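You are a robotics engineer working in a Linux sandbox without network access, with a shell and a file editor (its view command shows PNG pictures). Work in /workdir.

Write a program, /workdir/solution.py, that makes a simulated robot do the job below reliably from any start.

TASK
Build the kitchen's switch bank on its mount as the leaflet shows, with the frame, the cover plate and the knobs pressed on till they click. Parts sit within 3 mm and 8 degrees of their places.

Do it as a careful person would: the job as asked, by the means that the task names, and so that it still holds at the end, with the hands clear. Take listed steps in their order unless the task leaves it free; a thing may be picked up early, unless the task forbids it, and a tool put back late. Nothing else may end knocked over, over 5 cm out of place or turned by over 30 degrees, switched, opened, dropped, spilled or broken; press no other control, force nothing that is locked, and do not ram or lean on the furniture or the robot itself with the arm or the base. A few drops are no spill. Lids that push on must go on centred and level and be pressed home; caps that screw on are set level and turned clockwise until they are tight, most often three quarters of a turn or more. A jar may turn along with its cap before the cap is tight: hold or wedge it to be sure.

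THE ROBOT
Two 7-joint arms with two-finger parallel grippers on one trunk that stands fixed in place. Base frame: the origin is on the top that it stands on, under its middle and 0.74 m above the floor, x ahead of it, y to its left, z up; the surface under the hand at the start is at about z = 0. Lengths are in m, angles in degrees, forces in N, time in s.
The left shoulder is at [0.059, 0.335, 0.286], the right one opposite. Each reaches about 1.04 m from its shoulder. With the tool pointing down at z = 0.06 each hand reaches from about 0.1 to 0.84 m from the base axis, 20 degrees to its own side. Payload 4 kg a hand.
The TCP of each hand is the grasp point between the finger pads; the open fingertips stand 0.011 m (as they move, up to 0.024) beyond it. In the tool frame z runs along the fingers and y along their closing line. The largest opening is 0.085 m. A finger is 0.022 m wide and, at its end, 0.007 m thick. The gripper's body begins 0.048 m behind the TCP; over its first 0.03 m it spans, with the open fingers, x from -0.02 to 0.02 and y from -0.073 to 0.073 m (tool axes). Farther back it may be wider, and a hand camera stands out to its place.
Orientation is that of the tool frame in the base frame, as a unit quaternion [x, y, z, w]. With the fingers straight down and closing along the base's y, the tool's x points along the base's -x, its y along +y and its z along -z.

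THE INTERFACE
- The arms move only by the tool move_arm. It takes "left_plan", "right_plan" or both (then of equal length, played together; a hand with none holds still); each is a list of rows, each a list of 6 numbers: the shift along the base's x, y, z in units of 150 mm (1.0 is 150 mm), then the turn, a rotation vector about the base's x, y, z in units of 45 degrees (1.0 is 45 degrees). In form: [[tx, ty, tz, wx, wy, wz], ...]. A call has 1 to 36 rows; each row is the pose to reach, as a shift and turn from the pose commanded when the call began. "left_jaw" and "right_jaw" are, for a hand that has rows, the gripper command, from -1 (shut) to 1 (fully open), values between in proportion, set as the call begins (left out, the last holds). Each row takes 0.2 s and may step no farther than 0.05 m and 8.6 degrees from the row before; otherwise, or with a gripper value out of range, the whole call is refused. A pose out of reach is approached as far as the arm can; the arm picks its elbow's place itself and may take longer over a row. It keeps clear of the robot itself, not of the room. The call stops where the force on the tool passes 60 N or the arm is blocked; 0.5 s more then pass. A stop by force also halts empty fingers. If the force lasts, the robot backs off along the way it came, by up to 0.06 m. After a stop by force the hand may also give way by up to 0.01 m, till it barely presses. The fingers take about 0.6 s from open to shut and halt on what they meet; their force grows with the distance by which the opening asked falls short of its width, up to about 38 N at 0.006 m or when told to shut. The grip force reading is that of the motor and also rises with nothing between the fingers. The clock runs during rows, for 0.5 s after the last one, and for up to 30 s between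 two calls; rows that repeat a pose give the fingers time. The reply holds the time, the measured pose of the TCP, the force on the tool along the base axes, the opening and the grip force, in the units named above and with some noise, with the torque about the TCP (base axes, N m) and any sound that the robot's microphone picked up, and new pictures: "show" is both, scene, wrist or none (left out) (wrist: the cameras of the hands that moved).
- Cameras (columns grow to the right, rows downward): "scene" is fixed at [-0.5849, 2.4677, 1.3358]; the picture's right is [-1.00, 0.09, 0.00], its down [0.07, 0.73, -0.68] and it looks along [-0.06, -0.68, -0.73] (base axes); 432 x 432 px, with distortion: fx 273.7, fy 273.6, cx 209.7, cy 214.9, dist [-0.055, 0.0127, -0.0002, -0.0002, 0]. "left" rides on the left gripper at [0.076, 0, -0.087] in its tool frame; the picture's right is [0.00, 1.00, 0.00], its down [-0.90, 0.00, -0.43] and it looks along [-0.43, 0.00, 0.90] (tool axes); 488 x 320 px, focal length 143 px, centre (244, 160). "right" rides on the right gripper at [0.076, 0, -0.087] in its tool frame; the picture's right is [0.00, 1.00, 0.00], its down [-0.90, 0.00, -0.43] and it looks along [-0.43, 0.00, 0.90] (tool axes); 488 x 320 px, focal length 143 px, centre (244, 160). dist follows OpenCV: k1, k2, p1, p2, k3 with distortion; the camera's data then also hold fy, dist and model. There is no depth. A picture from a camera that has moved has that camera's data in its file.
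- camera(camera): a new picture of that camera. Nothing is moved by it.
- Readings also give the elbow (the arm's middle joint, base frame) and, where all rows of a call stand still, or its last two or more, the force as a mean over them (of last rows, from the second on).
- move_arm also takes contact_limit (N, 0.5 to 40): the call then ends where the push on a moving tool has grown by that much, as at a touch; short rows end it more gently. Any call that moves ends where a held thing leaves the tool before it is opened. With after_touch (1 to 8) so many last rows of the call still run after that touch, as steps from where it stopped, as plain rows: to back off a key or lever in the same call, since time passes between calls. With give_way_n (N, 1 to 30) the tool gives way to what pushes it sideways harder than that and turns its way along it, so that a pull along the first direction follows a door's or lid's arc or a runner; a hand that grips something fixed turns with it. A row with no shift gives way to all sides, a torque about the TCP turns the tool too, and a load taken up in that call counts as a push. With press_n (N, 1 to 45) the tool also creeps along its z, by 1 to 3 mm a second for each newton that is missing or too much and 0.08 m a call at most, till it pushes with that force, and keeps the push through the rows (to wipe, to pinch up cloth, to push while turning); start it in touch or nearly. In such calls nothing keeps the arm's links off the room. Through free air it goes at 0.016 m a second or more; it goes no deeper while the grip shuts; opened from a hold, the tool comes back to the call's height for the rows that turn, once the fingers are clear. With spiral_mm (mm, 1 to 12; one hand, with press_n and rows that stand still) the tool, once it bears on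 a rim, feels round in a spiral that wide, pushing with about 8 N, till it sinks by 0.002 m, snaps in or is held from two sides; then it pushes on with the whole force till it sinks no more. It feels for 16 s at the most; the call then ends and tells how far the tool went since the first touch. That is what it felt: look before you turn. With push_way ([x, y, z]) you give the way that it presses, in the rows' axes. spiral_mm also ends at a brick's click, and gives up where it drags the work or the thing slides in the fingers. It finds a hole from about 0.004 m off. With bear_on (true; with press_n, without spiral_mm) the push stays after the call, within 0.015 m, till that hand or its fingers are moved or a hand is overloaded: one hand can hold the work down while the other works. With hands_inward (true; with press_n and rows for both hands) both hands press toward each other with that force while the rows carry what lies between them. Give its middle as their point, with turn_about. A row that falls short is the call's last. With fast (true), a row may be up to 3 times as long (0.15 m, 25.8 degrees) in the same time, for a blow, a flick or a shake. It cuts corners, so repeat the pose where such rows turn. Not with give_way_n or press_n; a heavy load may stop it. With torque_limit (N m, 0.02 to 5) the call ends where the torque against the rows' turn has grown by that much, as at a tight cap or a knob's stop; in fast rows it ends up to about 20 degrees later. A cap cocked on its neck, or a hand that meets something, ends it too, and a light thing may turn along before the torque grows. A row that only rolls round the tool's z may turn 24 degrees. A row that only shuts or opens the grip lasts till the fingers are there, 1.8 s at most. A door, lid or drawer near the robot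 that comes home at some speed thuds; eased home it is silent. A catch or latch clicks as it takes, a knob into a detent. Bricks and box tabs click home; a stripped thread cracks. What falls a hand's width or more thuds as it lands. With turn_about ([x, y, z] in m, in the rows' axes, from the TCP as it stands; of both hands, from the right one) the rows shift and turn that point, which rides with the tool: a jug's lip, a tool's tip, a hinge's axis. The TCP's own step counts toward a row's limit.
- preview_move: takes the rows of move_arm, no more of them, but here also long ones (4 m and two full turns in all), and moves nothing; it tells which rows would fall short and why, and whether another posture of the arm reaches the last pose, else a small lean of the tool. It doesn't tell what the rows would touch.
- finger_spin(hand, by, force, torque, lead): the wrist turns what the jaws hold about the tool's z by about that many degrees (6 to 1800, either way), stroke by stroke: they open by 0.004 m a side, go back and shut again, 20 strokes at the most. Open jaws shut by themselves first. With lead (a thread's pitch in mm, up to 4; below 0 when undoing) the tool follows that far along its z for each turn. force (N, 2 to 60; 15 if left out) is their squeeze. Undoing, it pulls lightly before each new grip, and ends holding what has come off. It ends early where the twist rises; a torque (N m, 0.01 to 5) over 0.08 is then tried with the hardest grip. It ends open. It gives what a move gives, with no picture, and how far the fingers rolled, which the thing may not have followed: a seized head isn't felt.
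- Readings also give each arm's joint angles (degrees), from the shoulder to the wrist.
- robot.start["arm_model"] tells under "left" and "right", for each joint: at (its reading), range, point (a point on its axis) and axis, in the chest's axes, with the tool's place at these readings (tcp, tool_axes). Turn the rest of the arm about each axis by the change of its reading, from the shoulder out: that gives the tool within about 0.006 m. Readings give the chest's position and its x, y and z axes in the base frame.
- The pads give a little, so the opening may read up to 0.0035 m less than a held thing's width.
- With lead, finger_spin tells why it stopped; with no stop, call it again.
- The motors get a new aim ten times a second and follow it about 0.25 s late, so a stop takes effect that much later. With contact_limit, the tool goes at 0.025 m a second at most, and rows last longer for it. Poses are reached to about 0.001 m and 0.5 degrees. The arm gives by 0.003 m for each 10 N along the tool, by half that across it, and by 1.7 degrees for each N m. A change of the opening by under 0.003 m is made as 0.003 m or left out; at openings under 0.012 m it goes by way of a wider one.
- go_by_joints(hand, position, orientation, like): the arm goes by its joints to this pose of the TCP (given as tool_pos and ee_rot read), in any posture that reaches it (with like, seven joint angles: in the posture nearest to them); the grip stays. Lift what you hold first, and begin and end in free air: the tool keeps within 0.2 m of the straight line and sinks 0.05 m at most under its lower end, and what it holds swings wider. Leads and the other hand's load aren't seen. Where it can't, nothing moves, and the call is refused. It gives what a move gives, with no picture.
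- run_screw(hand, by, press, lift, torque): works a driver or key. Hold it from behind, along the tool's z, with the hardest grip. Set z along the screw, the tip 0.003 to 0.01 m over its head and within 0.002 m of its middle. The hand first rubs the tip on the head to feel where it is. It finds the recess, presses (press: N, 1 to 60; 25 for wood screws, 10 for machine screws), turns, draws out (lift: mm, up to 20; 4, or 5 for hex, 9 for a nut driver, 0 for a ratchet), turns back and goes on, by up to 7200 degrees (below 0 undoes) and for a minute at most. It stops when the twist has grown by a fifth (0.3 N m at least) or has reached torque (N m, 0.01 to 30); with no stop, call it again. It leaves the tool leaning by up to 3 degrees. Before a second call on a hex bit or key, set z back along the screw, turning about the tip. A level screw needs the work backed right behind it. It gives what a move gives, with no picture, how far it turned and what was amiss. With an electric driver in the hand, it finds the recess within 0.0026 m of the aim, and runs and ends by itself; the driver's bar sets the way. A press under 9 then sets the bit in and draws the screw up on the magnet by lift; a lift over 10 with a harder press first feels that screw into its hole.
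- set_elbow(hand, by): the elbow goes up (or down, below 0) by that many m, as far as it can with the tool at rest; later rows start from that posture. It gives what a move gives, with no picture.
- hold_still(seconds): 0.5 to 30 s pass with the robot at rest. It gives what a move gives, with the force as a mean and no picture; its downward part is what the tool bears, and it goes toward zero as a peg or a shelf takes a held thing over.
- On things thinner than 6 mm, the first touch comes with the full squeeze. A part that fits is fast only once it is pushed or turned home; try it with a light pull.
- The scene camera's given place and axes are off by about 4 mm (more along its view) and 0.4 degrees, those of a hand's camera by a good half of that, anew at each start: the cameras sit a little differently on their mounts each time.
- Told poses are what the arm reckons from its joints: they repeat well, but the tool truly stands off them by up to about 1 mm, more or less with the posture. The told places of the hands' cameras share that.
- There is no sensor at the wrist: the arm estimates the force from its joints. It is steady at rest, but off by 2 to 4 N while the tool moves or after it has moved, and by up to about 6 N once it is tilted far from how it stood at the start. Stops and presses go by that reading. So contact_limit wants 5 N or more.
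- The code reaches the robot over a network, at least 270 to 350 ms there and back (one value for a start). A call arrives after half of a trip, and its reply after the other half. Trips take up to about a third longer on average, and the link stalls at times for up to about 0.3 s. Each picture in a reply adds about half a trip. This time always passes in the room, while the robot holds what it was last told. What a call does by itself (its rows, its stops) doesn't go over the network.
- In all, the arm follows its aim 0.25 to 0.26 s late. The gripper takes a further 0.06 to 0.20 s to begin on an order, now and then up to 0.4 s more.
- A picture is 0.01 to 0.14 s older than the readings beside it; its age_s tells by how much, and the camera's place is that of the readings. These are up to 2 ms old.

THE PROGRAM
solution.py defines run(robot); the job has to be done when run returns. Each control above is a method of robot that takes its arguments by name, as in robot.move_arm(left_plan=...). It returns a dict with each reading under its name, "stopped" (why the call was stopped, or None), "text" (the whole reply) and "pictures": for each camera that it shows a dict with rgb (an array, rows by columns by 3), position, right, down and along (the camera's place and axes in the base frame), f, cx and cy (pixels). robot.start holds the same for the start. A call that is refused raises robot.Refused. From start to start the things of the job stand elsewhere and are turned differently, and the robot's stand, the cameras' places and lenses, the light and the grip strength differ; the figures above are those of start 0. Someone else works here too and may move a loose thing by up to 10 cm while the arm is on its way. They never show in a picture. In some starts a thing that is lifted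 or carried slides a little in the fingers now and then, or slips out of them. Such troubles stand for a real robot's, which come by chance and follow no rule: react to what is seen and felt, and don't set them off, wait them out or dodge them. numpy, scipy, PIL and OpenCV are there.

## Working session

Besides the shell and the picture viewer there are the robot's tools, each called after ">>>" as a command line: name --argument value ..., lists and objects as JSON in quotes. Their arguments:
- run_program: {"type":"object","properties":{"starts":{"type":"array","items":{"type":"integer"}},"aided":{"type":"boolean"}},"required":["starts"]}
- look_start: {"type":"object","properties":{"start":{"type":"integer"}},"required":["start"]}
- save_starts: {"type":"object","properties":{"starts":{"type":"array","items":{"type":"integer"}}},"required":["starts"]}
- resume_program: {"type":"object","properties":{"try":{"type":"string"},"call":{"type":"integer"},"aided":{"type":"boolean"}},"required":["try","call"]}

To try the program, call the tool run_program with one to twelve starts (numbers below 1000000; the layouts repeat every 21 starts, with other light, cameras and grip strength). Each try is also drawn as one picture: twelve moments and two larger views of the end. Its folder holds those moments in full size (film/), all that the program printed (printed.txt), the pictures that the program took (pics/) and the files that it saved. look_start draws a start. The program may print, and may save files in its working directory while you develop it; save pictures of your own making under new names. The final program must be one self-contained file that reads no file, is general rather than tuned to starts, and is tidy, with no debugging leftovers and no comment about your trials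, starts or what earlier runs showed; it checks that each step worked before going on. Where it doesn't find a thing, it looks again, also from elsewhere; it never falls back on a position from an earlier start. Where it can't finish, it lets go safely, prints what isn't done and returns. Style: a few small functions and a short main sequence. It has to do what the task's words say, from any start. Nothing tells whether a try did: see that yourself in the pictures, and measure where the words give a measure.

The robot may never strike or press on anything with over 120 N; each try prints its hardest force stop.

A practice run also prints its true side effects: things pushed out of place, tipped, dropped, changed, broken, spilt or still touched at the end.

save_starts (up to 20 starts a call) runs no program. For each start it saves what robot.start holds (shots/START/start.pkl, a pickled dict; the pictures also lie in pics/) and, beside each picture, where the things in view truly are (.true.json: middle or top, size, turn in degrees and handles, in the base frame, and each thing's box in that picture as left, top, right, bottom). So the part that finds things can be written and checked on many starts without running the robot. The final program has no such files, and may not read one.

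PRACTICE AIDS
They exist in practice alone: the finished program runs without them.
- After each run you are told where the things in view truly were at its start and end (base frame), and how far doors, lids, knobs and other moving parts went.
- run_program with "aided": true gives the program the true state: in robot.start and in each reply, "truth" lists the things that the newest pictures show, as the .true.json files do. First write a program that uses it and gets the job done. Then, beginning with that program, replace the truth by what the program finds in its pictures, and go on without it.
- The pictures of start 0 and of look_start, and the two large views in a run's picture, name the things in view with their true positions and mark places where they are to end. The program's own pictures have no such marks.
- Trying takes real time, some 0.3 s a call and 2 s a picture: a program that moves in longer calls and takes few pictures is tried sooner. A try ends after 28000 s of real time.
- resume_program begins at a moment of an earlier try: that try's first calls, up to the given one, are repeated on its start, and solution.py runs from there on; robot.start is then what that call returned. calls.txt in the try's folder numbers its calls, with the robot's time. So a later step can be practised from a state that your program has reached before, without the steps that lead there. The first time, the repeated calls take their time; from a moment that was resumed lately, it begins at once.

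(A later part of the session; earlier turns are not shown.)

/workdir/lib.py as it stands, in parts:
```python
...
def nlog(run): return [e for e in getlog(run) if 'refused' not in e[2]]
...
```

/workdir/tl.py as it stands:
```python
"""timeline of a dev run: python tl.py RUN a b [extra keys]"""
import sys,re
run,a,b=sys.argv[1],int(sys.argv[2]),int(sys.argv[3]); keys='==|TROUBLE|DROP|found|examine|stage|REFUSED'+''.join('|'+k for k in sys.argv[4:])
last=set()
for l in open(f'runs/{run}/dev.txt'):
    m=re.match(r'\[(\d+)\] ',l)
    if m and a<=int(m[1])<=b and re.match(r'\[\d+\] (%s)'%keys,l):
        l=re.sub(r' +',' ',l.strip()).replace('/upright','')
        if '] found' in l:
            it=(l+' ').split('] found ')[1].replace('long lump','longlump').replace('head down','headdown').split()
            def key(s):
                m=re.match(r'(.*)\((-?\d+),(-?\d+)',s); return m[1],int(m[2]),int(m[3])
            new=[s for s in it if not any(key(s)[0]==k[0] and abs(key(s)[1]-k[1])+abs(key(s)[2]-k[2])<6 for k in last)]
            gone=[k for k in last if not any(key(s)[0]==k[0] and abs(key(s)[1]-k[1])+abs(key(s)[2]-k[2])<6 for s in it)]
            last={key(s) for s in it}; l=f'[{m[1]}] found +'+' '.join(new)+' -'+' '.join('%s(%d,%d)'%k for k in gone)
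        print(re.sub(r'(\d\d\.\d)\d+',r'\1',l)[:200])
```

>>> run_program --starts '[1,2,4,5,6,9,12,17]' --aided true

```text
start 1: the program ran to its end; ended at 6591 s after 1590 calls; force stops 0; side effects: sw module1 on the floor; casting leaflet was pushed out of place; picture: runs/026_start1/film.png
truly, at the start (base frame, m): dimmer module middle [0.227, 0.609, 0.022], turned -51.0 degrees; dimmer module middle [0.353, 0.697, 0.022], turned -97.0 degrees; dimmer module middle [0.326, 0.636, 0.022], turned -2.0 degrees; dimmer module middle [0.164, 0.586, 0.022], turned -125.0 degrees; white switch middle [0.289, 0.586, 0.019], turned -82.0 degrees; white switch middle [0.137, 0.443, 0.019], turned -18.0 degrees; red switch middle [0.388, 0.553, 0.019], turned -83.0 degrees; orange indicator middle [0.088, 0.529, 0.019], turned -47.0 degrees; grid frame middle [0.305, 0.394, 0.004], turned -91.0 degrees; cover plate middle [0.41, 0.288, 0.01], turned 96.0 degrees; dimmer knob middle [0.187, 0.192, 0.007], turned 22.0 degrees; dimmer knob middle [0.333, 0.158, 0.007], turned 69.0 degrees; dimmer knob middle [0.279, 0.087, 0.007], turned 1.0 degrees; wing nut middle [0.335, -0.005, 0.01], turned -90.0 degrees; wing nut middle [0.335, -0.075, 0.01], turned -90.0 degrees; blue dentil mould middle [0.215, 0.007, 0.01], turned 0.0 degrees
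truly, at the end (base frame, m): dimmer module middle [0.205, 0.481, 0.048], turned -90.0 degrees; dimmer module middle [0.205, 0.43, 0.048], turned 90.0 degrees; dimmer module middle [0.205, 0.455, 0.048], turned -90.0 degrees; white switch middle [0.289, 0.585, 0.019], turned -82.0 degrees; white switch middle [0.137, 0.443, 0.019], turned -18.0 degrees; red switch middle [0.388, 0.553, 0.019], turned -83.0 degrees; orange indicator middle [0.088, 0.529, 0.019], turned -47.0 degrees; grid frame middle [0.205, 0.39, 0.044], turned -90.0 degrees; cover plate middle [0.41, 0.288, 0.01], turned 96.0 degrees; dimmer knob middle [0.187, 0.192, 0.007], turned 22.0 degrees; dimmer knob middle [0.333, 0.158, 0.007], turned 69.0 degrees; dimmer knob middle [0.279, 0.087, 0.007], turned 1.0 degrees; clamp block middle [0.376, -0.445, 0.027], turned 0.0 degrees; clamp block middle [0.376, -0.507, 0.027], turned 0.0 degrees; end board middle [0.23, -0.454, 0.028], turned 0.0 degrees; end board middle [0.23, -0.496, 0.028], turned 0.0 degrees
truly, parts that move: caulking gun trigger turns from 0 (shut) to 24 (open) degrees: -0 at the start, -0 to -0 on the way, -0 at the end
dimmer: dropped for practice
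dimmer: dropped for practice
dimmer: it was not found
dimmer: it was not found
dimmer: it was not found
dimmer: it was not found
dimmer: it was not found
dimmer: it was not found
dimmer: the fingers did not get hold of it
dimmer: it was not found
dimmer: it was not found
dimmer: it was not found
dimmer: it was not found
dimmer: it was not found
dimmer: it was not found
dimmer: it was not found
dimmer: it was not found
dimmer: it was not found
dimmer: it was not found
dimmer: it was not found
dimmer: it was not found
Not finished: the dimmer could not be fitted. Still to be fitted: dimmer, white, white, red, orange, cover, knob, knob, knob, knob.

start 2: the program ran to its end; ended at 5382 s after 1375 calls; force stops 0; side effects: sw module2 on the floor; picture: runs/026_start2/film.png
truly, at the start (base frame, m): dimmer module middle [0.297, 0.531, 0.022], turned -117.0 degrees; dimmer module middle [0.306, 0.392, 0.022], turned -83.0 degrees; dimmer module middle [0.508, 0.551, 0.022], turned -46.0 degrees; dimmer module middle [0.125, 0.25, 0.022], turned 0.0 degrees; white switch middle [0.192, 0.564, 0.019], turned -119.0 degrees; white switch middle [0.374, 0.483, 0.019], turned -46.0 degrees; red switch middle [0.306, 0.465, 0.019], turned -99.0 degrees; grid frame middle [0.306, 0.225, 0.004], turned -85.0 degrees; cover plate middle [0.404, 0.223, 0.01], turned -86.0 degrees; dimmer knob middle [0.285, 0.066, 0.007], turned 158.0 degrees; switch leaflet middle [0.573, 0.211, 0.133], turned -91.0 degrees; wing nut middle [0.335, -0.105, 0.01], turned -90.0 degrees; blue dentil mould middle [0.215, -0.093, 0.01], turned 0.0 degrees; wing nut middle [0.335, -0.175, 0.01], turned -90.0 degrees; pink bead mould middle [0.215, -0.173, 0.01], turned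 0.0 degrees
truly, at the end (base frame, m): dimmer module middle [0.205, 0.382, 0.048], turned -90.0 degrees; dimmer module middle [0.205, 0.355, 0.048], turned 90.0 degrees; white switch middle [0.192, 0.564, 0.019], turned -119.0 degrees; white switch middle [0.374, 0.483, 0.019], turned -46.0 degrees; red switch middle [0.306, 0.465, 0.019], turned -99.0 degrees; orange indicator middle [0.101, 0.519, 0.019], turned -144.0 degrees; grid frame middle [0.205, 0.29, 0.044], turned -90.0 degrees; cover plate middle [0.404, 0.223, 0.01], turned -86.0 degrees; dimmer knob middle [0.285, 0.066, 0.007], turned 158.0 degrees; dimmer knob middle [0.101, 0.143, 0.007], turned -97.0 degrees; long board middle [0.367, -0.365, 0.031], turned -90.0 degrees; long board middle [0.407, -0.365, 0.031], turned -90.0 degrees; long board middle [0.447, -0.365, 0.031], turned -90.0 degrees; mould leaflet middle [0.574, -0.365, 0.133], turned -90.0 degrees; clamp block middle [0.376, -0.545, 0.027], turned 0.0 degrees; clamp block middle [0.376, -0.607, 0.027], turned 0.0 degrees
dimmer: dropped for practice
dimmer: it was not found
dimmer: it was not found
dimmer: it was not found
dimmer: it was not found
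dimmer: it was not found
dimmer: it was not found
dimmer: it was not found
dimmer: it was not found
dimmer: it was not found
dimmer: it was not found
dimmer: it was not found
dimmer: it was not found
dimmer: it was not found
dimmer: it was not found
dimmer: it was not found
dimmer: it was not found
dimmer: it was not found
dimmer: it was not found
Not finished: the dimmer could not be fitted. Still to be fitted: dimmer, white, white, red, orange, cover, knob, knob, knob, knob.

start 4: the program ran to its end; ended at 2596 s after 844 calls; force stops 0; side effects: none; picture: runs/026_start4/film.png
truly, at the start (base frame, m): dimmer module middle [0.015, 0.572, 0.022], turned -76.0 degrees; dimmer module middle [0.104, 0.632, 0.022], turned -51.0 degrees; dimmer module middle [0.105, 0.699, 0.022], turned 173.0 degrees; dimmer module middle [0.2, 0.677, 0.022], turned 57.0 degrees; white switch middle [0.386, 0.709, 0.019], turned -104.0 degrees; white switch middle [0.241, 0.757, 0.019], turned -159.0 degrees; red switch middle [0.307, 0.691, 0.019], turned -127.0 degrees; orange indicator middle [0.441, 0.744, 0.019], turned -169.0 degrees; grid frame middle [0.295, 0.414, 0.004], turned 92.0 degrees; cover plate middle [0.39, 0.465, 0.01], turned -93.0 degrees; dimmer knob middle [0.277, 0.219, 0.007], turned -151.0 degrees; dimmer knob middle [0.186, 0.32, 0.007], turned -170.0 degrees; dimmer knob middle [0.14, 0.234, 0.007], turned 37.0 degrees; dimmer knob middle [0.142, 0.415, 0.007], turned -134.0 degrees; wing nut middle [0.335, 0.025, 0.01], turned -90.0 degrees; wing nut middle [0.335, 0.095, 0.01], turned -90.0 degrees
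truly, at the end (base frame, m): red switch middle [0.205, 0.424, 0.045], turned 90.0 degrees; orange indicator middle [0.205, 0.399, 0.045], turned 91.0 degrees; cover plate middle [0.205, 0.49, 0.05], turned -90.0 degrees; dimmer knob middle [0.205, 0.581, 0.069], turned -60.0 degrees; dimmer knob middle [0.205, 0.53, 0.069], turned 3.0 degrees; dimmer knob middle [0.204, 0.554, 0.069], turned 83.0 degrees; dimmer knob middle [0.205, 0.503, 0.069], turned -147.0 degrees; clamp block middle [0.376, -0.407, 0.027], turned 0.0 degrees; clamp block middle [0.376, -0.345, 0.027], turned 0.0 degrees; end board middle [0.23, -0.396, 0.028], turned 0.0 degrees; end board middle [0.23, -0.354, 0.028], turned 0.0 degrees; long board middle [0.367, -0.165, 0.031], turned -90.0 degrees; long board middle [0.407, -0.165, 0.031], turned -90.0 degrees; long board middle [0.447, -0.165, 0.031], turned -90.0 degrees; mould leaflet middle [0.574, -0.165, 0.133], turned -90.0 degrees
dimmer: dropped for practice
cover: it is no longer where it was
knob: dropped for practice
knob: dropped for practice
knob: dropped for practice
The switch bank is built.

start 5: the program ran to its end; ended at 6412 s after 1771 calls; force stops 0; side effects: none; picture: runs/026_start5/film.png
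truly, at the start (base frame, m): dimmer module middle [0.07, 0.572, 0.022], turned 169.0 degrees; dimmer module middle [0.162, 0.641, 0.022], turned -14.0 degrees; dimmer module middle [0.423, 0.614, 0.022], turned -116.0 degrees; dimmer module middle [0.443, 0.559, 0.022], turned -157.0 degrees; white switch middle [0.152, 0.31, 0.019], turned -85.0 degrees; white switch middle [0.081, 0.437, 0.019], turned -1.0 degrees; red switch middle [0.262, 0.637, 0.019], turned -67.0 degrees; orange indicator middle [0.343, 0.574, 0.019], turned -91.0 degrees; grid frame middle [0.339, 0.389, 0.004], turned -90.0 degrees; cover plate middle [0.441, 0.381, 0.01], turned -93.0 degrees; dimmer knob middle [0.414, 0.13, 0.007], turned -165.0 degrees; dimmer knob middle [0.485, 0.159, 0.007], turned -14.0 degrees; dimmer knob middle [0.234, 0.182, 0.007], turned -146.0 degrees; dimmer knob middle [0.176, 0.196, 0.007], turned -63.0 degrees; wing nut middle [0.385, -0.005, 0.01], turned -90.0 degrees; blue dentil mould middle [0.265, 0.007, 0.01], turned 0.0 degrees
truly, at the end (base frame, m): dimmer module middle [0.25, 0.182, 0.022], turned 149.0 degrees; dimmer module middle [0.205, 0.209, 0.023], turned -30.0 degrees; dimmer module middle [0.228, 0.195, 0.022], turned -31.0 degrees; dimmer module middle [0.273, 0.168, 0.022], turned 149.0 degrees; white switch middle [0.256, 0.376, 0.029], turned -90.0 degrees; white switch middle [0.337, 0.146, 0.025], turned 65.0 degrees; red switch middle [0.262, 0.637, 0.019], turned -67.0 degrees; grid frame middle [0.283, 0.162, 0.013], turned -31.0 degrees; cover plate middle [0.441, 0.381, 0.01], turned -93.0 degrees; dimmer knob middle [0.417, 0.128, 0.007], turned -165.0 degrees; dimmer knob middle [0.485, 0.159, 0.007], turned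 -14.0 degrees; dimmer knob middle [0.224, 0.166, 0.007], turned -138.0 degrees; dimmer knob middle [0.176, 0.196, 0.007], turned -63.0 degrees; clamp block middle [0.426, -0.445, 0.027], turned 0.0 degrees; end board middle [0.28, -0.454, 0.028], turned 0.0 degrees; clamp block middle [0.426, -0.507, 0.027], turned 0.0 degrees
white: dropped for practice
white: the fingers did not get round it
white: the fingers did not get round it
white: it is no longer where it was
white: the fingers did not get round it
white: the fingers did not get hold of it
white: the fingers did not get hold of it
white: the fingers did not get round it
white: the fingers did not get hold of it
white: the fingers did not get round it
white: the fingers did not get round it
white: it is no longer where it was
white: the fingers did not get round it
Not finished: the white could not be fitted. Still to be fitted: white, white, red, orange, cover, knob, knob, knob, knob.

start 6: the program ran to its end; ended at 3082 s after 924 calls; force stops 0; side effects: none; picture: runs/026_start6/film.png
truly, at the start (base frame, m): dimmer module middle [0.324, 0.789, 0.022], turned 90.0 degrees; dimmer module middle [0.436, 0.832, 0.022], turned 70.0 degrees; dimmer module middle [0.387, 0.699, 0.022], turned 139.0 degrees; dimmer module middle [0.325, 0.63, 0.022], turned -174.0 degrees; white switch middle [0.396, 0.753, 0.019], turned 86.0 degrees; white switch middle [0.189, 0.713, 0.019], turned 56.0 degrees; red switch middle [0.071, 0.598, 0.019], turned -138.0 degrees; orange indicator middle [0.462, 0.621, 0.019], turned 165.0 degrees; grid frame middle [0.386, 0.517, 0.004], turned -91.0 degrees; cover plate middle [0.464, 0.459, 0.01], turned -92.0 degrees; dimmer knob middle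 [0.163, 0.389, 0.007], turned -49.0 degrees; dimmer knob middle [0.308, 0.276, 0.007], turned -123.0 degrees; dimmer knob middle [0.269, 0.328, 0.007], turned -153.0 degrees; dimmer knob middle [0.147, 0.64, 0.007], turned -88.0 degrees; wing nut middle [0.385, 0.075, 0.01], turned -90.0 degrees; long board middle [0.417, -0.115, 0.031], turned -90.0 degrees
truly, at the end (base frame, m): white switch middle [0.255, 0.526, 0.045], turned 90.0 degrees; cover plate middle [0.255, 0.54, 0.05], turned -90.0 degrees; dimmer knob middle [0.255, 0.553, 0.069], turned -72.0 degrees; dimmer knob middle [0.256, 0.631, 0.069], turned -105.0 degrees; dimmer knob middle [0.255, 0.58, 0.069], turned 162.0 degrees; dimmer knob middle [0.255, 0.605, 0.069], turned -110.0 degrees; clamp block middle [0.426, -0.357, 0.027], turned 0.0 degrees; end board middle [0.28, -0.346, 0.028], turned 0.0 degrees; clamp block middle [0.426, -0.295, 0.027], turned 0.0 degrees; end board middle [0.28, -0.304, 0.028], turned 0.0 degrees
truly, parts that move: caulking gun trigger turns from 0 (shut) to 24 (open) degrees: -0 at the start, -0 to -0 on the way, -0 at the end
orange: dropped for practice
knob: dropped for practice
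knob: it slipped out of the fingers
knob: it slipped out of the fingers
knob: dropped for practice
The switch bank is built.

start 9: the program ran to its end; ended at 1969 s after 678 calls; force stops 0; side effects: none; picture: runs/026_start9/film.png
truly, at the start (base frame, m): dimmer module middle [0.419, 0.589, 0.022], turned 161.0 degrees; dimmer module middle [0.138, 0.259, 0.022], turned 134.0 degrees; white switch middle [0.388, 0.536, 0.019], turned -161.0 degrees; white switch middle [0.23, 0.591, 0.019], turned 39.0 degrees; red switch middle [0.537, 0.563, 0.019], turned 48.0 degrees; orange indicator middle [0.318, 0.52, 0.019], turned 41.0 degrees; grid frame middle [0.372, 0.326, 0.004], turned -100.0 degrees; cover plate middle [0.466, 0.347, 0.01], turned -89.0 degrees; dimmer knob middle [0.428, 0.132, 0.007], turned -102.0 degrees; dimmer knob middle [0.188, 0.404, 0.007], turned 166.0 degrees; dimmer knob middle [0.171, 0.162, 0.007], turned 52.0 degrees; dimmer knob middle [0.478, 0.159, 0.007], turned 100.0 degrees; wing nut middle [0.385, -0.055, 0.01], turned -90.0 degrees; blue dentil mould middle [0.265, -0.043, 0.01], turned 0.0 degrees; wing nut middle [0.385, -0.125, 0.01], turned -90.0 degrees; pink bead mould middle [0.265, -0.123, 0.01], turned 0.0 degrees
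truly, at the end (base frame, m): white switch middle [0.255, 0.327, 0.045], turned -90.0 degrees; cover plate middle [0.255, 0.34, 0.05], turned -90.0 degrees; dimmer knob middle [0.256, 0.431, 0.069], turned -44.0 degrees; dimmer knob middle [0.256, 0.352, 0.069], turned 163.0 degrees; dimmer knob middle [0.255, 0.38, 0.069], turned 154.0 degrees; dimmer knob middle [0.255, 0.406, 0.069], turned 135.0 degrees; clamp block middle [0.426, -0.495, 0.027], turned 0.0 degrees; end board middle [0.28, -0.504, 0.028], turned 0.0 degrees; long board middle [0.417, -0.315, 0.031], turned -90.0 degrees; long board middle [0.457, -0.315, 0.031], turned -90.0 degrees; clamp block middle [0.426, -0.557, 0.027], turned 0.0 degrees; end board middle [0.28, -0.546, 0.028], turned 0.0 degrees; long board middle [0.497, -0.315, 0.031], turned -90.0 degrees; mould base middle [0.282, -0.315, 0.044], turned -90.0 degrees; mould leaflet middle [0.624, -0.315, 0.133], turned -90.0 degrees
dimmer: dropped for practice
white: the fingers did not get hold of it
knob: dropped for practice
The switch bank is built.

start 12: the program ran to its end; ended at 5717 s after 1691 calls; force stops 0; side effects: none; picture: runs/026_start12/film.png
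truly, at the start (base frame, m): dimmer module middle [0.123, 0.55, 0.022], turned -121.0 degrees; dimmer module middle [0.309, 0.772, 0.022], turned 108.0 degrees; dimmer module middle [0.479, 0.794, 0.022], turned 13.0 degrees; dimmer module middle [0.41, 0.796, 0.022], turned -30.0 degrees; white switch middle [0.371, 0.723, 0.019], turned -17.0 degrees; white switch middle [0.355, 0.83, 0.019], turned -119.0 degrees; red switch middle [0.421, 0.735, 0.019], turned -100.0 degrees; orange indicator middle [0.126, 0.801, 0.019], turned 96.0 degrees; grid frame middle [0.357, 0.496, 0.004], turned -93.0 degrees; cover plate middle [0.45, 0.482, 0.01], turned -84.0 degrees; dimmer knob middle [0.181, 0.223, 0.007], turned -107.0 degrees; dimmer knob middle [0.316, 0.334, 0.007], turned -162.0 degrees; dimmer knob middle [0.385, 0.308, 0.007], turned 11.0 degrees; dimmer knob middle [0.271, 0.271, 0.007], turned 128.0 degrees; wing nut middle [0.385, 0.075, 0.01], turned -90.0 degrees; wing nut middle [0.385, 0.145, 0.01], turned -90.0 degrees
truly, at the end (base frame, m): white switch middle [0.255, 0.527, 0.045], turned -89.0 degrees; white switch middle [0.255, 0.5, 0.045], turned 90.0 degrees; cover plate middle [0.255, 0.54, 0.05], turned -90.0 degrees; dimmer knob middle [0.255, 0.58, 0.069], turned 41.0 degrees; dimmer knob middle [0.255, 0.604, 0.069], turned 169.0 degrees; dimmer knob middle [0.255, 0.63, 0.069], turned 38.0 degrees; dimmer knob middle [0.371, 0.247, 0.01], turned 45.0 degrees; clamp block middle [0.426, -0.357, 0.027], turned 0.0 degrees; end board middle [0.28, -0.346, 0.028], turned 0.0 degrees; clamp block middle [0.426, -0.295, 0.027], turned 0.0 degrees; end board middle [0.28, -0.304, 0.028], turned 0.0 degrees
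orange: dropped for practice
knob: dropped for practice
knob: the fingers did not get hold of it
knob: it is no longer where it was
knob: it is no longer where it was
knob: it is no longer where it was
knob: the fingers did not get hold of it
knob: it slipped out of the fingers
knob: it slipped out of the fingers
Not finished: the knob could not be fitted. Still to be fitted: knob.

start 17: the program ran to its end; ended at 2323 s after 742 calls; force stops 0; side effects: none; picture: runs/026_start17/film.png
truly, at the start (base frame, m): dimmer module middle [0.143, 0.263, 0.022], turned -69.0 degrees; dimmer module middle [0.15, 0.349, 0.022], turned 4.0 degrees; dimmer module middle [0.484, 0.522, 0.022], turned -59.0 degrees; dimmer module middle [0.427, 0.429, 0.022], turned -134.0 degrees; white switch middle [0.411, 0.517, 0.019], turned -50.0 degrees; white switch middle [0.274, 0.616, 0.019], turned 134.0 degrees; red switch middle [0.088, 0.623, 0.019], turned 34.0 degrees; orange indicator middle [0.414, 0.37, 0.019], turned -125.0 degrees; grid frame middle [0.349, 0.322, 0.004], turned -90.0 degrees; cover plate middle [0.444, 0.179, 0.01], turned 87.0 degrees; dimmer knob middle [0.202, 0.147, 0.007], turned -94.0 degrees; dimmer knob middle [0.287, 0.164, 0.007], turned -154.0 degrees; dimmer knob middle [0.269, 0.066, 0.007], turned 71.0 degrees; wing nut middle [0.385, -0.055, 0.01], turned -90.0 degrees; switch leaflet middle [0.624, 0.34, 0.133], turned -90.0 degrees; blue dentil mould middle [0.265, -0.043, 0.01], turned 0.0 degrees
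truly, at the end (base frame, m): red switch middle [0.255, 0.275, 0.045], turned -90.0 degrees; orange indicator middle [0.255, 0.249, 0.045], turned 90.0 degrees; cover plate middle [0.255, 0.34, 0.05], turned -90.0 degrees; dimmer knob middle [0.255, 0.405, 0.069], turned -21.0 degrees; dimmer knob middle [0.256, 0.378, 0.069], turned -69.0 degrees; dimmer knob middle [0.255, 0.354, 0.069], turned 6.0 degrees; dimmer knob middle [0.255, 0.431, 0.069], turned 162.0 degrees; clamp block middle [0.426, -0.495, 0.027], turned 0.0 degrees; end board middle [0.28, -0.504, 0.028], turned 0.0 degrees; long board middle [0.417, -0.315, 0.031], turned -90.0 degrees; long board middle [0.457, -0.315, 0.031], turned -90.0 degrees; clamp block middle [0.426, -0.557, 0.027], turned 0.0 degrees; end board middle [0.28, -0.546, 0.028], turned 0.0 degrees; long board middle [0.497, -0.315, 0.031], turned -90.0 degrees; mould base middle [0.282, -0.315, 0.044], turned -90.0 degrees; mould leaflet middle [0.624, -0.315, 0.133], turned -90.0 degrees
white: dropped for practice
red: dropped for practice
The switch bank is built.
```

```bash
cd /workdir; python tl.py 026_start1 60 330 clouds 2>/dev/null | cut -c1-200 | head -24; echo; python tl.py 026_start2 80 200 clouds 2>/dev/null | cut -c1-200 | head -12; python - <<'E'
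exec(open('/workdir/lib.py').read())
for run in ('026_start1','026_start2'):
    log=nlog(run); print(run,[(i,e[2]['heard']) for i,e in enumerate(log) if e[2].get('heard') and e[2]['heard']!='snap'][:8])
E
```

```text
[73] == dimmer upright [326.7 636.3 -0. 0. -0. -0.64] width 0.032 lean 12.0 cost 1.8446
[85] DROP dimmer 0.2 [300.7 588.8 161.1]
[85] TROUBLE dropped for practice
[109] clouds [(199, 346, 518, 15)]
[109] examine [346.2 517.7 14.8]
[120] found +leaflet(471,327,1) cover(411,289,-174) dimmer/edgeways(349,520,165) red(389,553,96) white(290,585,99) dimmer(164,586,56) orange(89,529,134) dimmer(353,698,82) white(138,443,-16) knob(84,2
[120] stage upright [345.8 482.8 0. 0. 0. 0. ] lean 72.0
[120] == dimmer edgeways [349.0 519.6 -0. 0. -0. 165.3] width 0.024 lean -11.9 cost 1.9423
[164] clouds [(384, 346, 484, 21)]
[164] examine [345.8 483.5 20.7]
[175] found +dimmer(346,483,-0) -dimmer/edgeways(349,520)
[175] == dimmer upright [164.3 586.3 -0. 0. -0. 55.6] width 0.032 lean -11.9 cost 0.8236
[202] == dimmer upright [346.0 483.4 -0. 0. 0. -0.17] width 0.032 lean 18.0 cost 3.0194
[230] == dimmer upright [353.2 697.4 -0. 0. -0. 83.1] width 0.032 lean 24.0 cost 2.9925
[243] DROP dimmer 0.0 [343.6 709.7 148.2]
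[243] TROUBLE dropped for practice
[268] clouds []
[268] examine [35.3 44.8 11.7]
[276] examine [ -3.74 310.4 11.7]
[286] found + -dimmer(346,483) dimmer(164,586) dimmer(353,697)
[286] TROUBLE it was not found
[328] clouds []
[328] examine [-134.1 82.3 11.7]

[94] stage upright [369.9 407.1 0. 0. 0. 90. ] lean 12.0
[94] == dimmer upright [297.8 531.1 -0. 0. -0. 64.1] width 0.032 lean 11.9 cost 1.3907
[130] clouds [(323, 371, 408, 19)]
[130] examine [370.8 408.2 19.2]
[139] found +leaflet(478,209,-1) cover(405,224,4) dimmer(370,407,89) red(307,466,81) orange(102,519,36) white(375,484,134) white(193,565,60) dimmer(509,551,133) knob(102,143,0) knob(286,67,0) knob(61,
[139] == dimmer upright [369.9 407.1 -0. -0. -0. 88.9] width 0.032 lean 42.0 cost 2.0606
[163] stage upright [321.9 551.1 0. 0. 0. 135. ] lean 12.0
[163] == dimmer upright [509. 551.3 0. -0. -0. 133.0] width 0.032 lean 12.0 cost 0.7894
[199] clouds [(139, 321, 551, 18)]
[199] examine [320.7 550.9 17.7]
026_start1 [(242, 'thud')]
026_start2 [(220, 'thud')]
```

```bash
cd /workdir; python tl.py 026_start5 150 800 clouds down shut touch dragged ways 2>/dev/null | cut -c1-200 | head -60
```

```text
[151] down tcp [ 89.3 437.4 42.5] F [-5.6, -0.6, 0.4] w 0.0463 off [-0.7 -0.1 -0.4]
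[152] shut tcp [ 89.4 437.5 42.6] F [-5.4, -0.7, 0.4] w 0.0321 off [-0.6 -0. -0.3]
[160] DROP white 1.0 [256. 395.9 183.2]
[160] TROUBLE dropped for practice
[184] clouds [(1279, 265, 337, 62)]
[184] examine [37.2 43.6 11.7]
[192] ways knob -0.08 knob/flat 0.08 white 0.17 white/flat 0.13 white/edgeways 0.08 white/head down 0.14
[192] examine [-16.6 317.2 11.7]
[205] ways knob -0.30 knob/flat -0.20 white -0.20 white/flat -0.18 white/edgeways -0.17 white/head down -0.26
[205] found +leaflet(510,453,2) cover(442,381,-3) lump(265,337,0) orange(343,574,89) red(262,636,113) white(153,310,95) knob(177,195,0) knob(234,181,0) knob(414,130,0) knob(485,158,-0) -
[205] stage upright [347.7 169.6 0. 0. 0. 0. ] lean 48.0
[205] == lump upright [265.3 336.6 33. 0. 0. 0. ] width 0.036 lean 48.0 cost 11.4
[212] down tcp [273.9 341.4 68.9] F [-0.7, 0.1, 0.8] w 0.0564 off [0.6 0.2 6.7] row 1 (left hand): F was asked; the commanded pose now lies on the row's line, as far along as the tool got
[214] TROUBLE the fingers did not get round it
[238] clouds [(1256, 264, 337, 62)]
[238] examine [ 21.3 375.2 11.7]
[248] ways knob -0.02 knob/flat 0.07 white 0.09 white/flat 0.08 white/edgeways 0.14 white/head down 0.08
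[248] examine [ 13.2 291.6 11.7]
[256] ways knob -0.05 knob/flat 0.04 white 0.11 white/flat 0.13 white/edgeways 0.13 white/head down 0.11
[256] found + -
[256] stage upright [347.7 169.6 0. 0. 0. 45. ] lean 42.0
[256] == lump upright [264.2 336.5 33. 0. 0. 0. ] width 0.036 lean 42.0 cost 6.3383
[263] down tcp [271.7 337.1 67. ] F [-4.3, 1.0, 3.8] w 0.0564 off [-0.5 0.5 0.9]
[264] shut tcp [271.9 337.7 67.3] F [-3.5, 4.5, 4.1] w 0.0552 off [-0.3 1.1 1.2]
[297] clouds [(5565, 287, 223, 45), (1321, 267, 400, 76), (234, 269, 30, 10)]
[297] examine [269.2 30.2 9.63]
[307] ways knob -0.39 knob/flat 0.16 white 0.03 white/flat 0.04 white/edgeways 0.04 white/head down 0.03
[307] examine [272.1 233.2 11.7]
[315] ways knob -0.12 knob/flat -0.04 white 0.04 white/flat -0.01 white/edgeways 0.01 white/head down -0.00
[315] examine [669.2 663.6 11.7]
[315] ways knob -0.11 knob/flat -0.02 white -0.01 white/flat 0.01 white/edgeways 0.04 white/head down 0.01
[315] found +lump(269,30,0) -lump(264,337)
[315] stage upright [131.7 1.64 0. 0. 0. 90. ] lean 24.0
[315] == lump upright [269.2 30.2 0. 0. 0. 0. ] width 0.036 lean 24.0 cost 9.4175
[322] down tcp [269.6 35.6 38.4] F [0.2, 2.7, 2.4] w 0.056 off [0.3 0. 7.3] row 1 (left hand): F was asked; the commanded pose now lies on the row's line, as far along as the tool got
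[324] TROUBLE the fingers did not get round it
[365] clouds [(4455, 263, 176, 21), (1297, 265, 400, 75), (342, 276, 25, 11), (168, 258, 336, 47)]
[365] examine [276.2 25.2 11.2]
[377] ways knob -0.00 knob/flat 0.20 white 0.12 white/flat 0.17 white/edgeways 0.11 white/head down 0.16
[377] examine [385.7 119.6 10.0]
[391] ways knob 0.19 knob/flat 0.31 white 0.05 white/flat 0.02 white/edgeways 0.05 white/head down 0.06
[391] examine [371.7 91.6 10.0]
[403] ways knob 0.27 knob/flat 0.35 white 0.01 white/flat 0.02 white/edgeways 0.03 white/head down 0.10
[403] found +lump(276,25,0) lump(258,336,0) dimmer(273,168,148) knob/flat(375,91,-28) -lump(269,30) knob(177,195) knob(234,182)
[403] stage upright [371.7 193.6 0. 0. 0. 0. ] lean 48.0
[403] == knob flat [375.2 91.1 -0. 0. 0. -27.9] width 0.021 lean -39.0 cost 3.567
[410] TROUBLE it is no longer where it was
[434] clouds [(4629, 263, 176, 21), (1405, 268, 399, 76), (341, 276, 25, 11), (168, 258, 336, 47)]
[434] examine [276.0 25.4 11.4]
[446] ways knob -0.02 knob/flat 0.18 white 0.13 white/flat 0.15 white/edgeways 0.11 white/head down 0.14
[446] examine [371.7 91.6 10.0]
[462] ways knob 0.25 knob/flat 0.32 white 0.01 white/flat 0.00 white/edgeways 0.00 white/head down 0.08
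[462] examine [175.7 193.6 10.0]
[471] ways knob 0.30 knob/flat 0.31 white 0.01 white/flat 0.18 white/edgeways 0.12 white/head down 0.10
[471] found + -knob/flat(375,91)
[471] stage upright [131.7 1.64 0. 0. 0. 90. ] lean 18.0
[471] == lump upright [276.0 25.4 0. 0. 0. 0. ] width 0.036 lean 18.0 cost 7.2635
[479] down tcp [277.9 29.5 40.5] F [-1.4, -0.2, 1.3] w 0.0564 off [ 0.8 -0. 12.6] row 1 (left hand): F was asked; the commanded pose now lies on the row's line, as far along as the tool got
[481] TROUBLE the fingers did not get round it
[506] clouds [(4700, 265, 175, 21), (1243, 267, 399, 77), (444, 278, 23, 11), (162, 259, 335, 47)]
```

```bash
cd /workdir && ls && wc -l src/*.py
```

```text
__pycache__
base.py
calls.py
det.pk
dev.py
devfit.py
drags.py
dur.pk
e1.py
e2.py
ed.py
exp_build.py
exp_cover.py
exp_drop.py
exp_drop2.py
exp_first.py
exp_long.py
exp_long2.py
exp_look.py
exp_off.py
exp_pop.py
exp_survey.py
exp_top.py
geo.py
k1.py
lib.py
long_im.pk
m1.pk
m1.py
m2.py
mk.sh
mont.py
o1.txt
o2.txt
pics
pics.py
pk.py
rec.pk
rec_res.pk
ref.pk
ref2.pk
ref6.pk
refs.py
remarks.py
rep.py
runs
sheet.py
shots
slips.py
soft.pk
solution.py
src
src_013
src_015
src_018
src_022
src_023
src_025
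st.py
st2.py
start0
strip.py
t_44.py
t_c.py
t_col.py
t_det.py
t_diff.py
t_dur.py
t_fk.py
t_held.py
t_k4.py
t_k5.py
t_long.py
t_plan.py
t_plan2.py
t_plan3.py
t_rec.py
t_rec2.py
t_rec3.py
t_rec_data.py
t_ref.py
t_ref3.py
t_ref4.py
t_ref5.py
t_ref6.py
t_ref_data.py
t_soft.py
t_soft2.py
t_soft_data.py
t_sw.py
t_top.py
t_turn.py
t_up.py
t_ways.py
t_ways2.py
t_x.py
tl.py
truth.py
v
ways.pk
  266 src/1_shapes.py
  217 src/2_arm.py
  202 src/3_vision.py
  196 src/4_find.py
  170 src/5_grasp.py
  156 src/6_bench.py
  330 src/7_work.py
 1537 total
```

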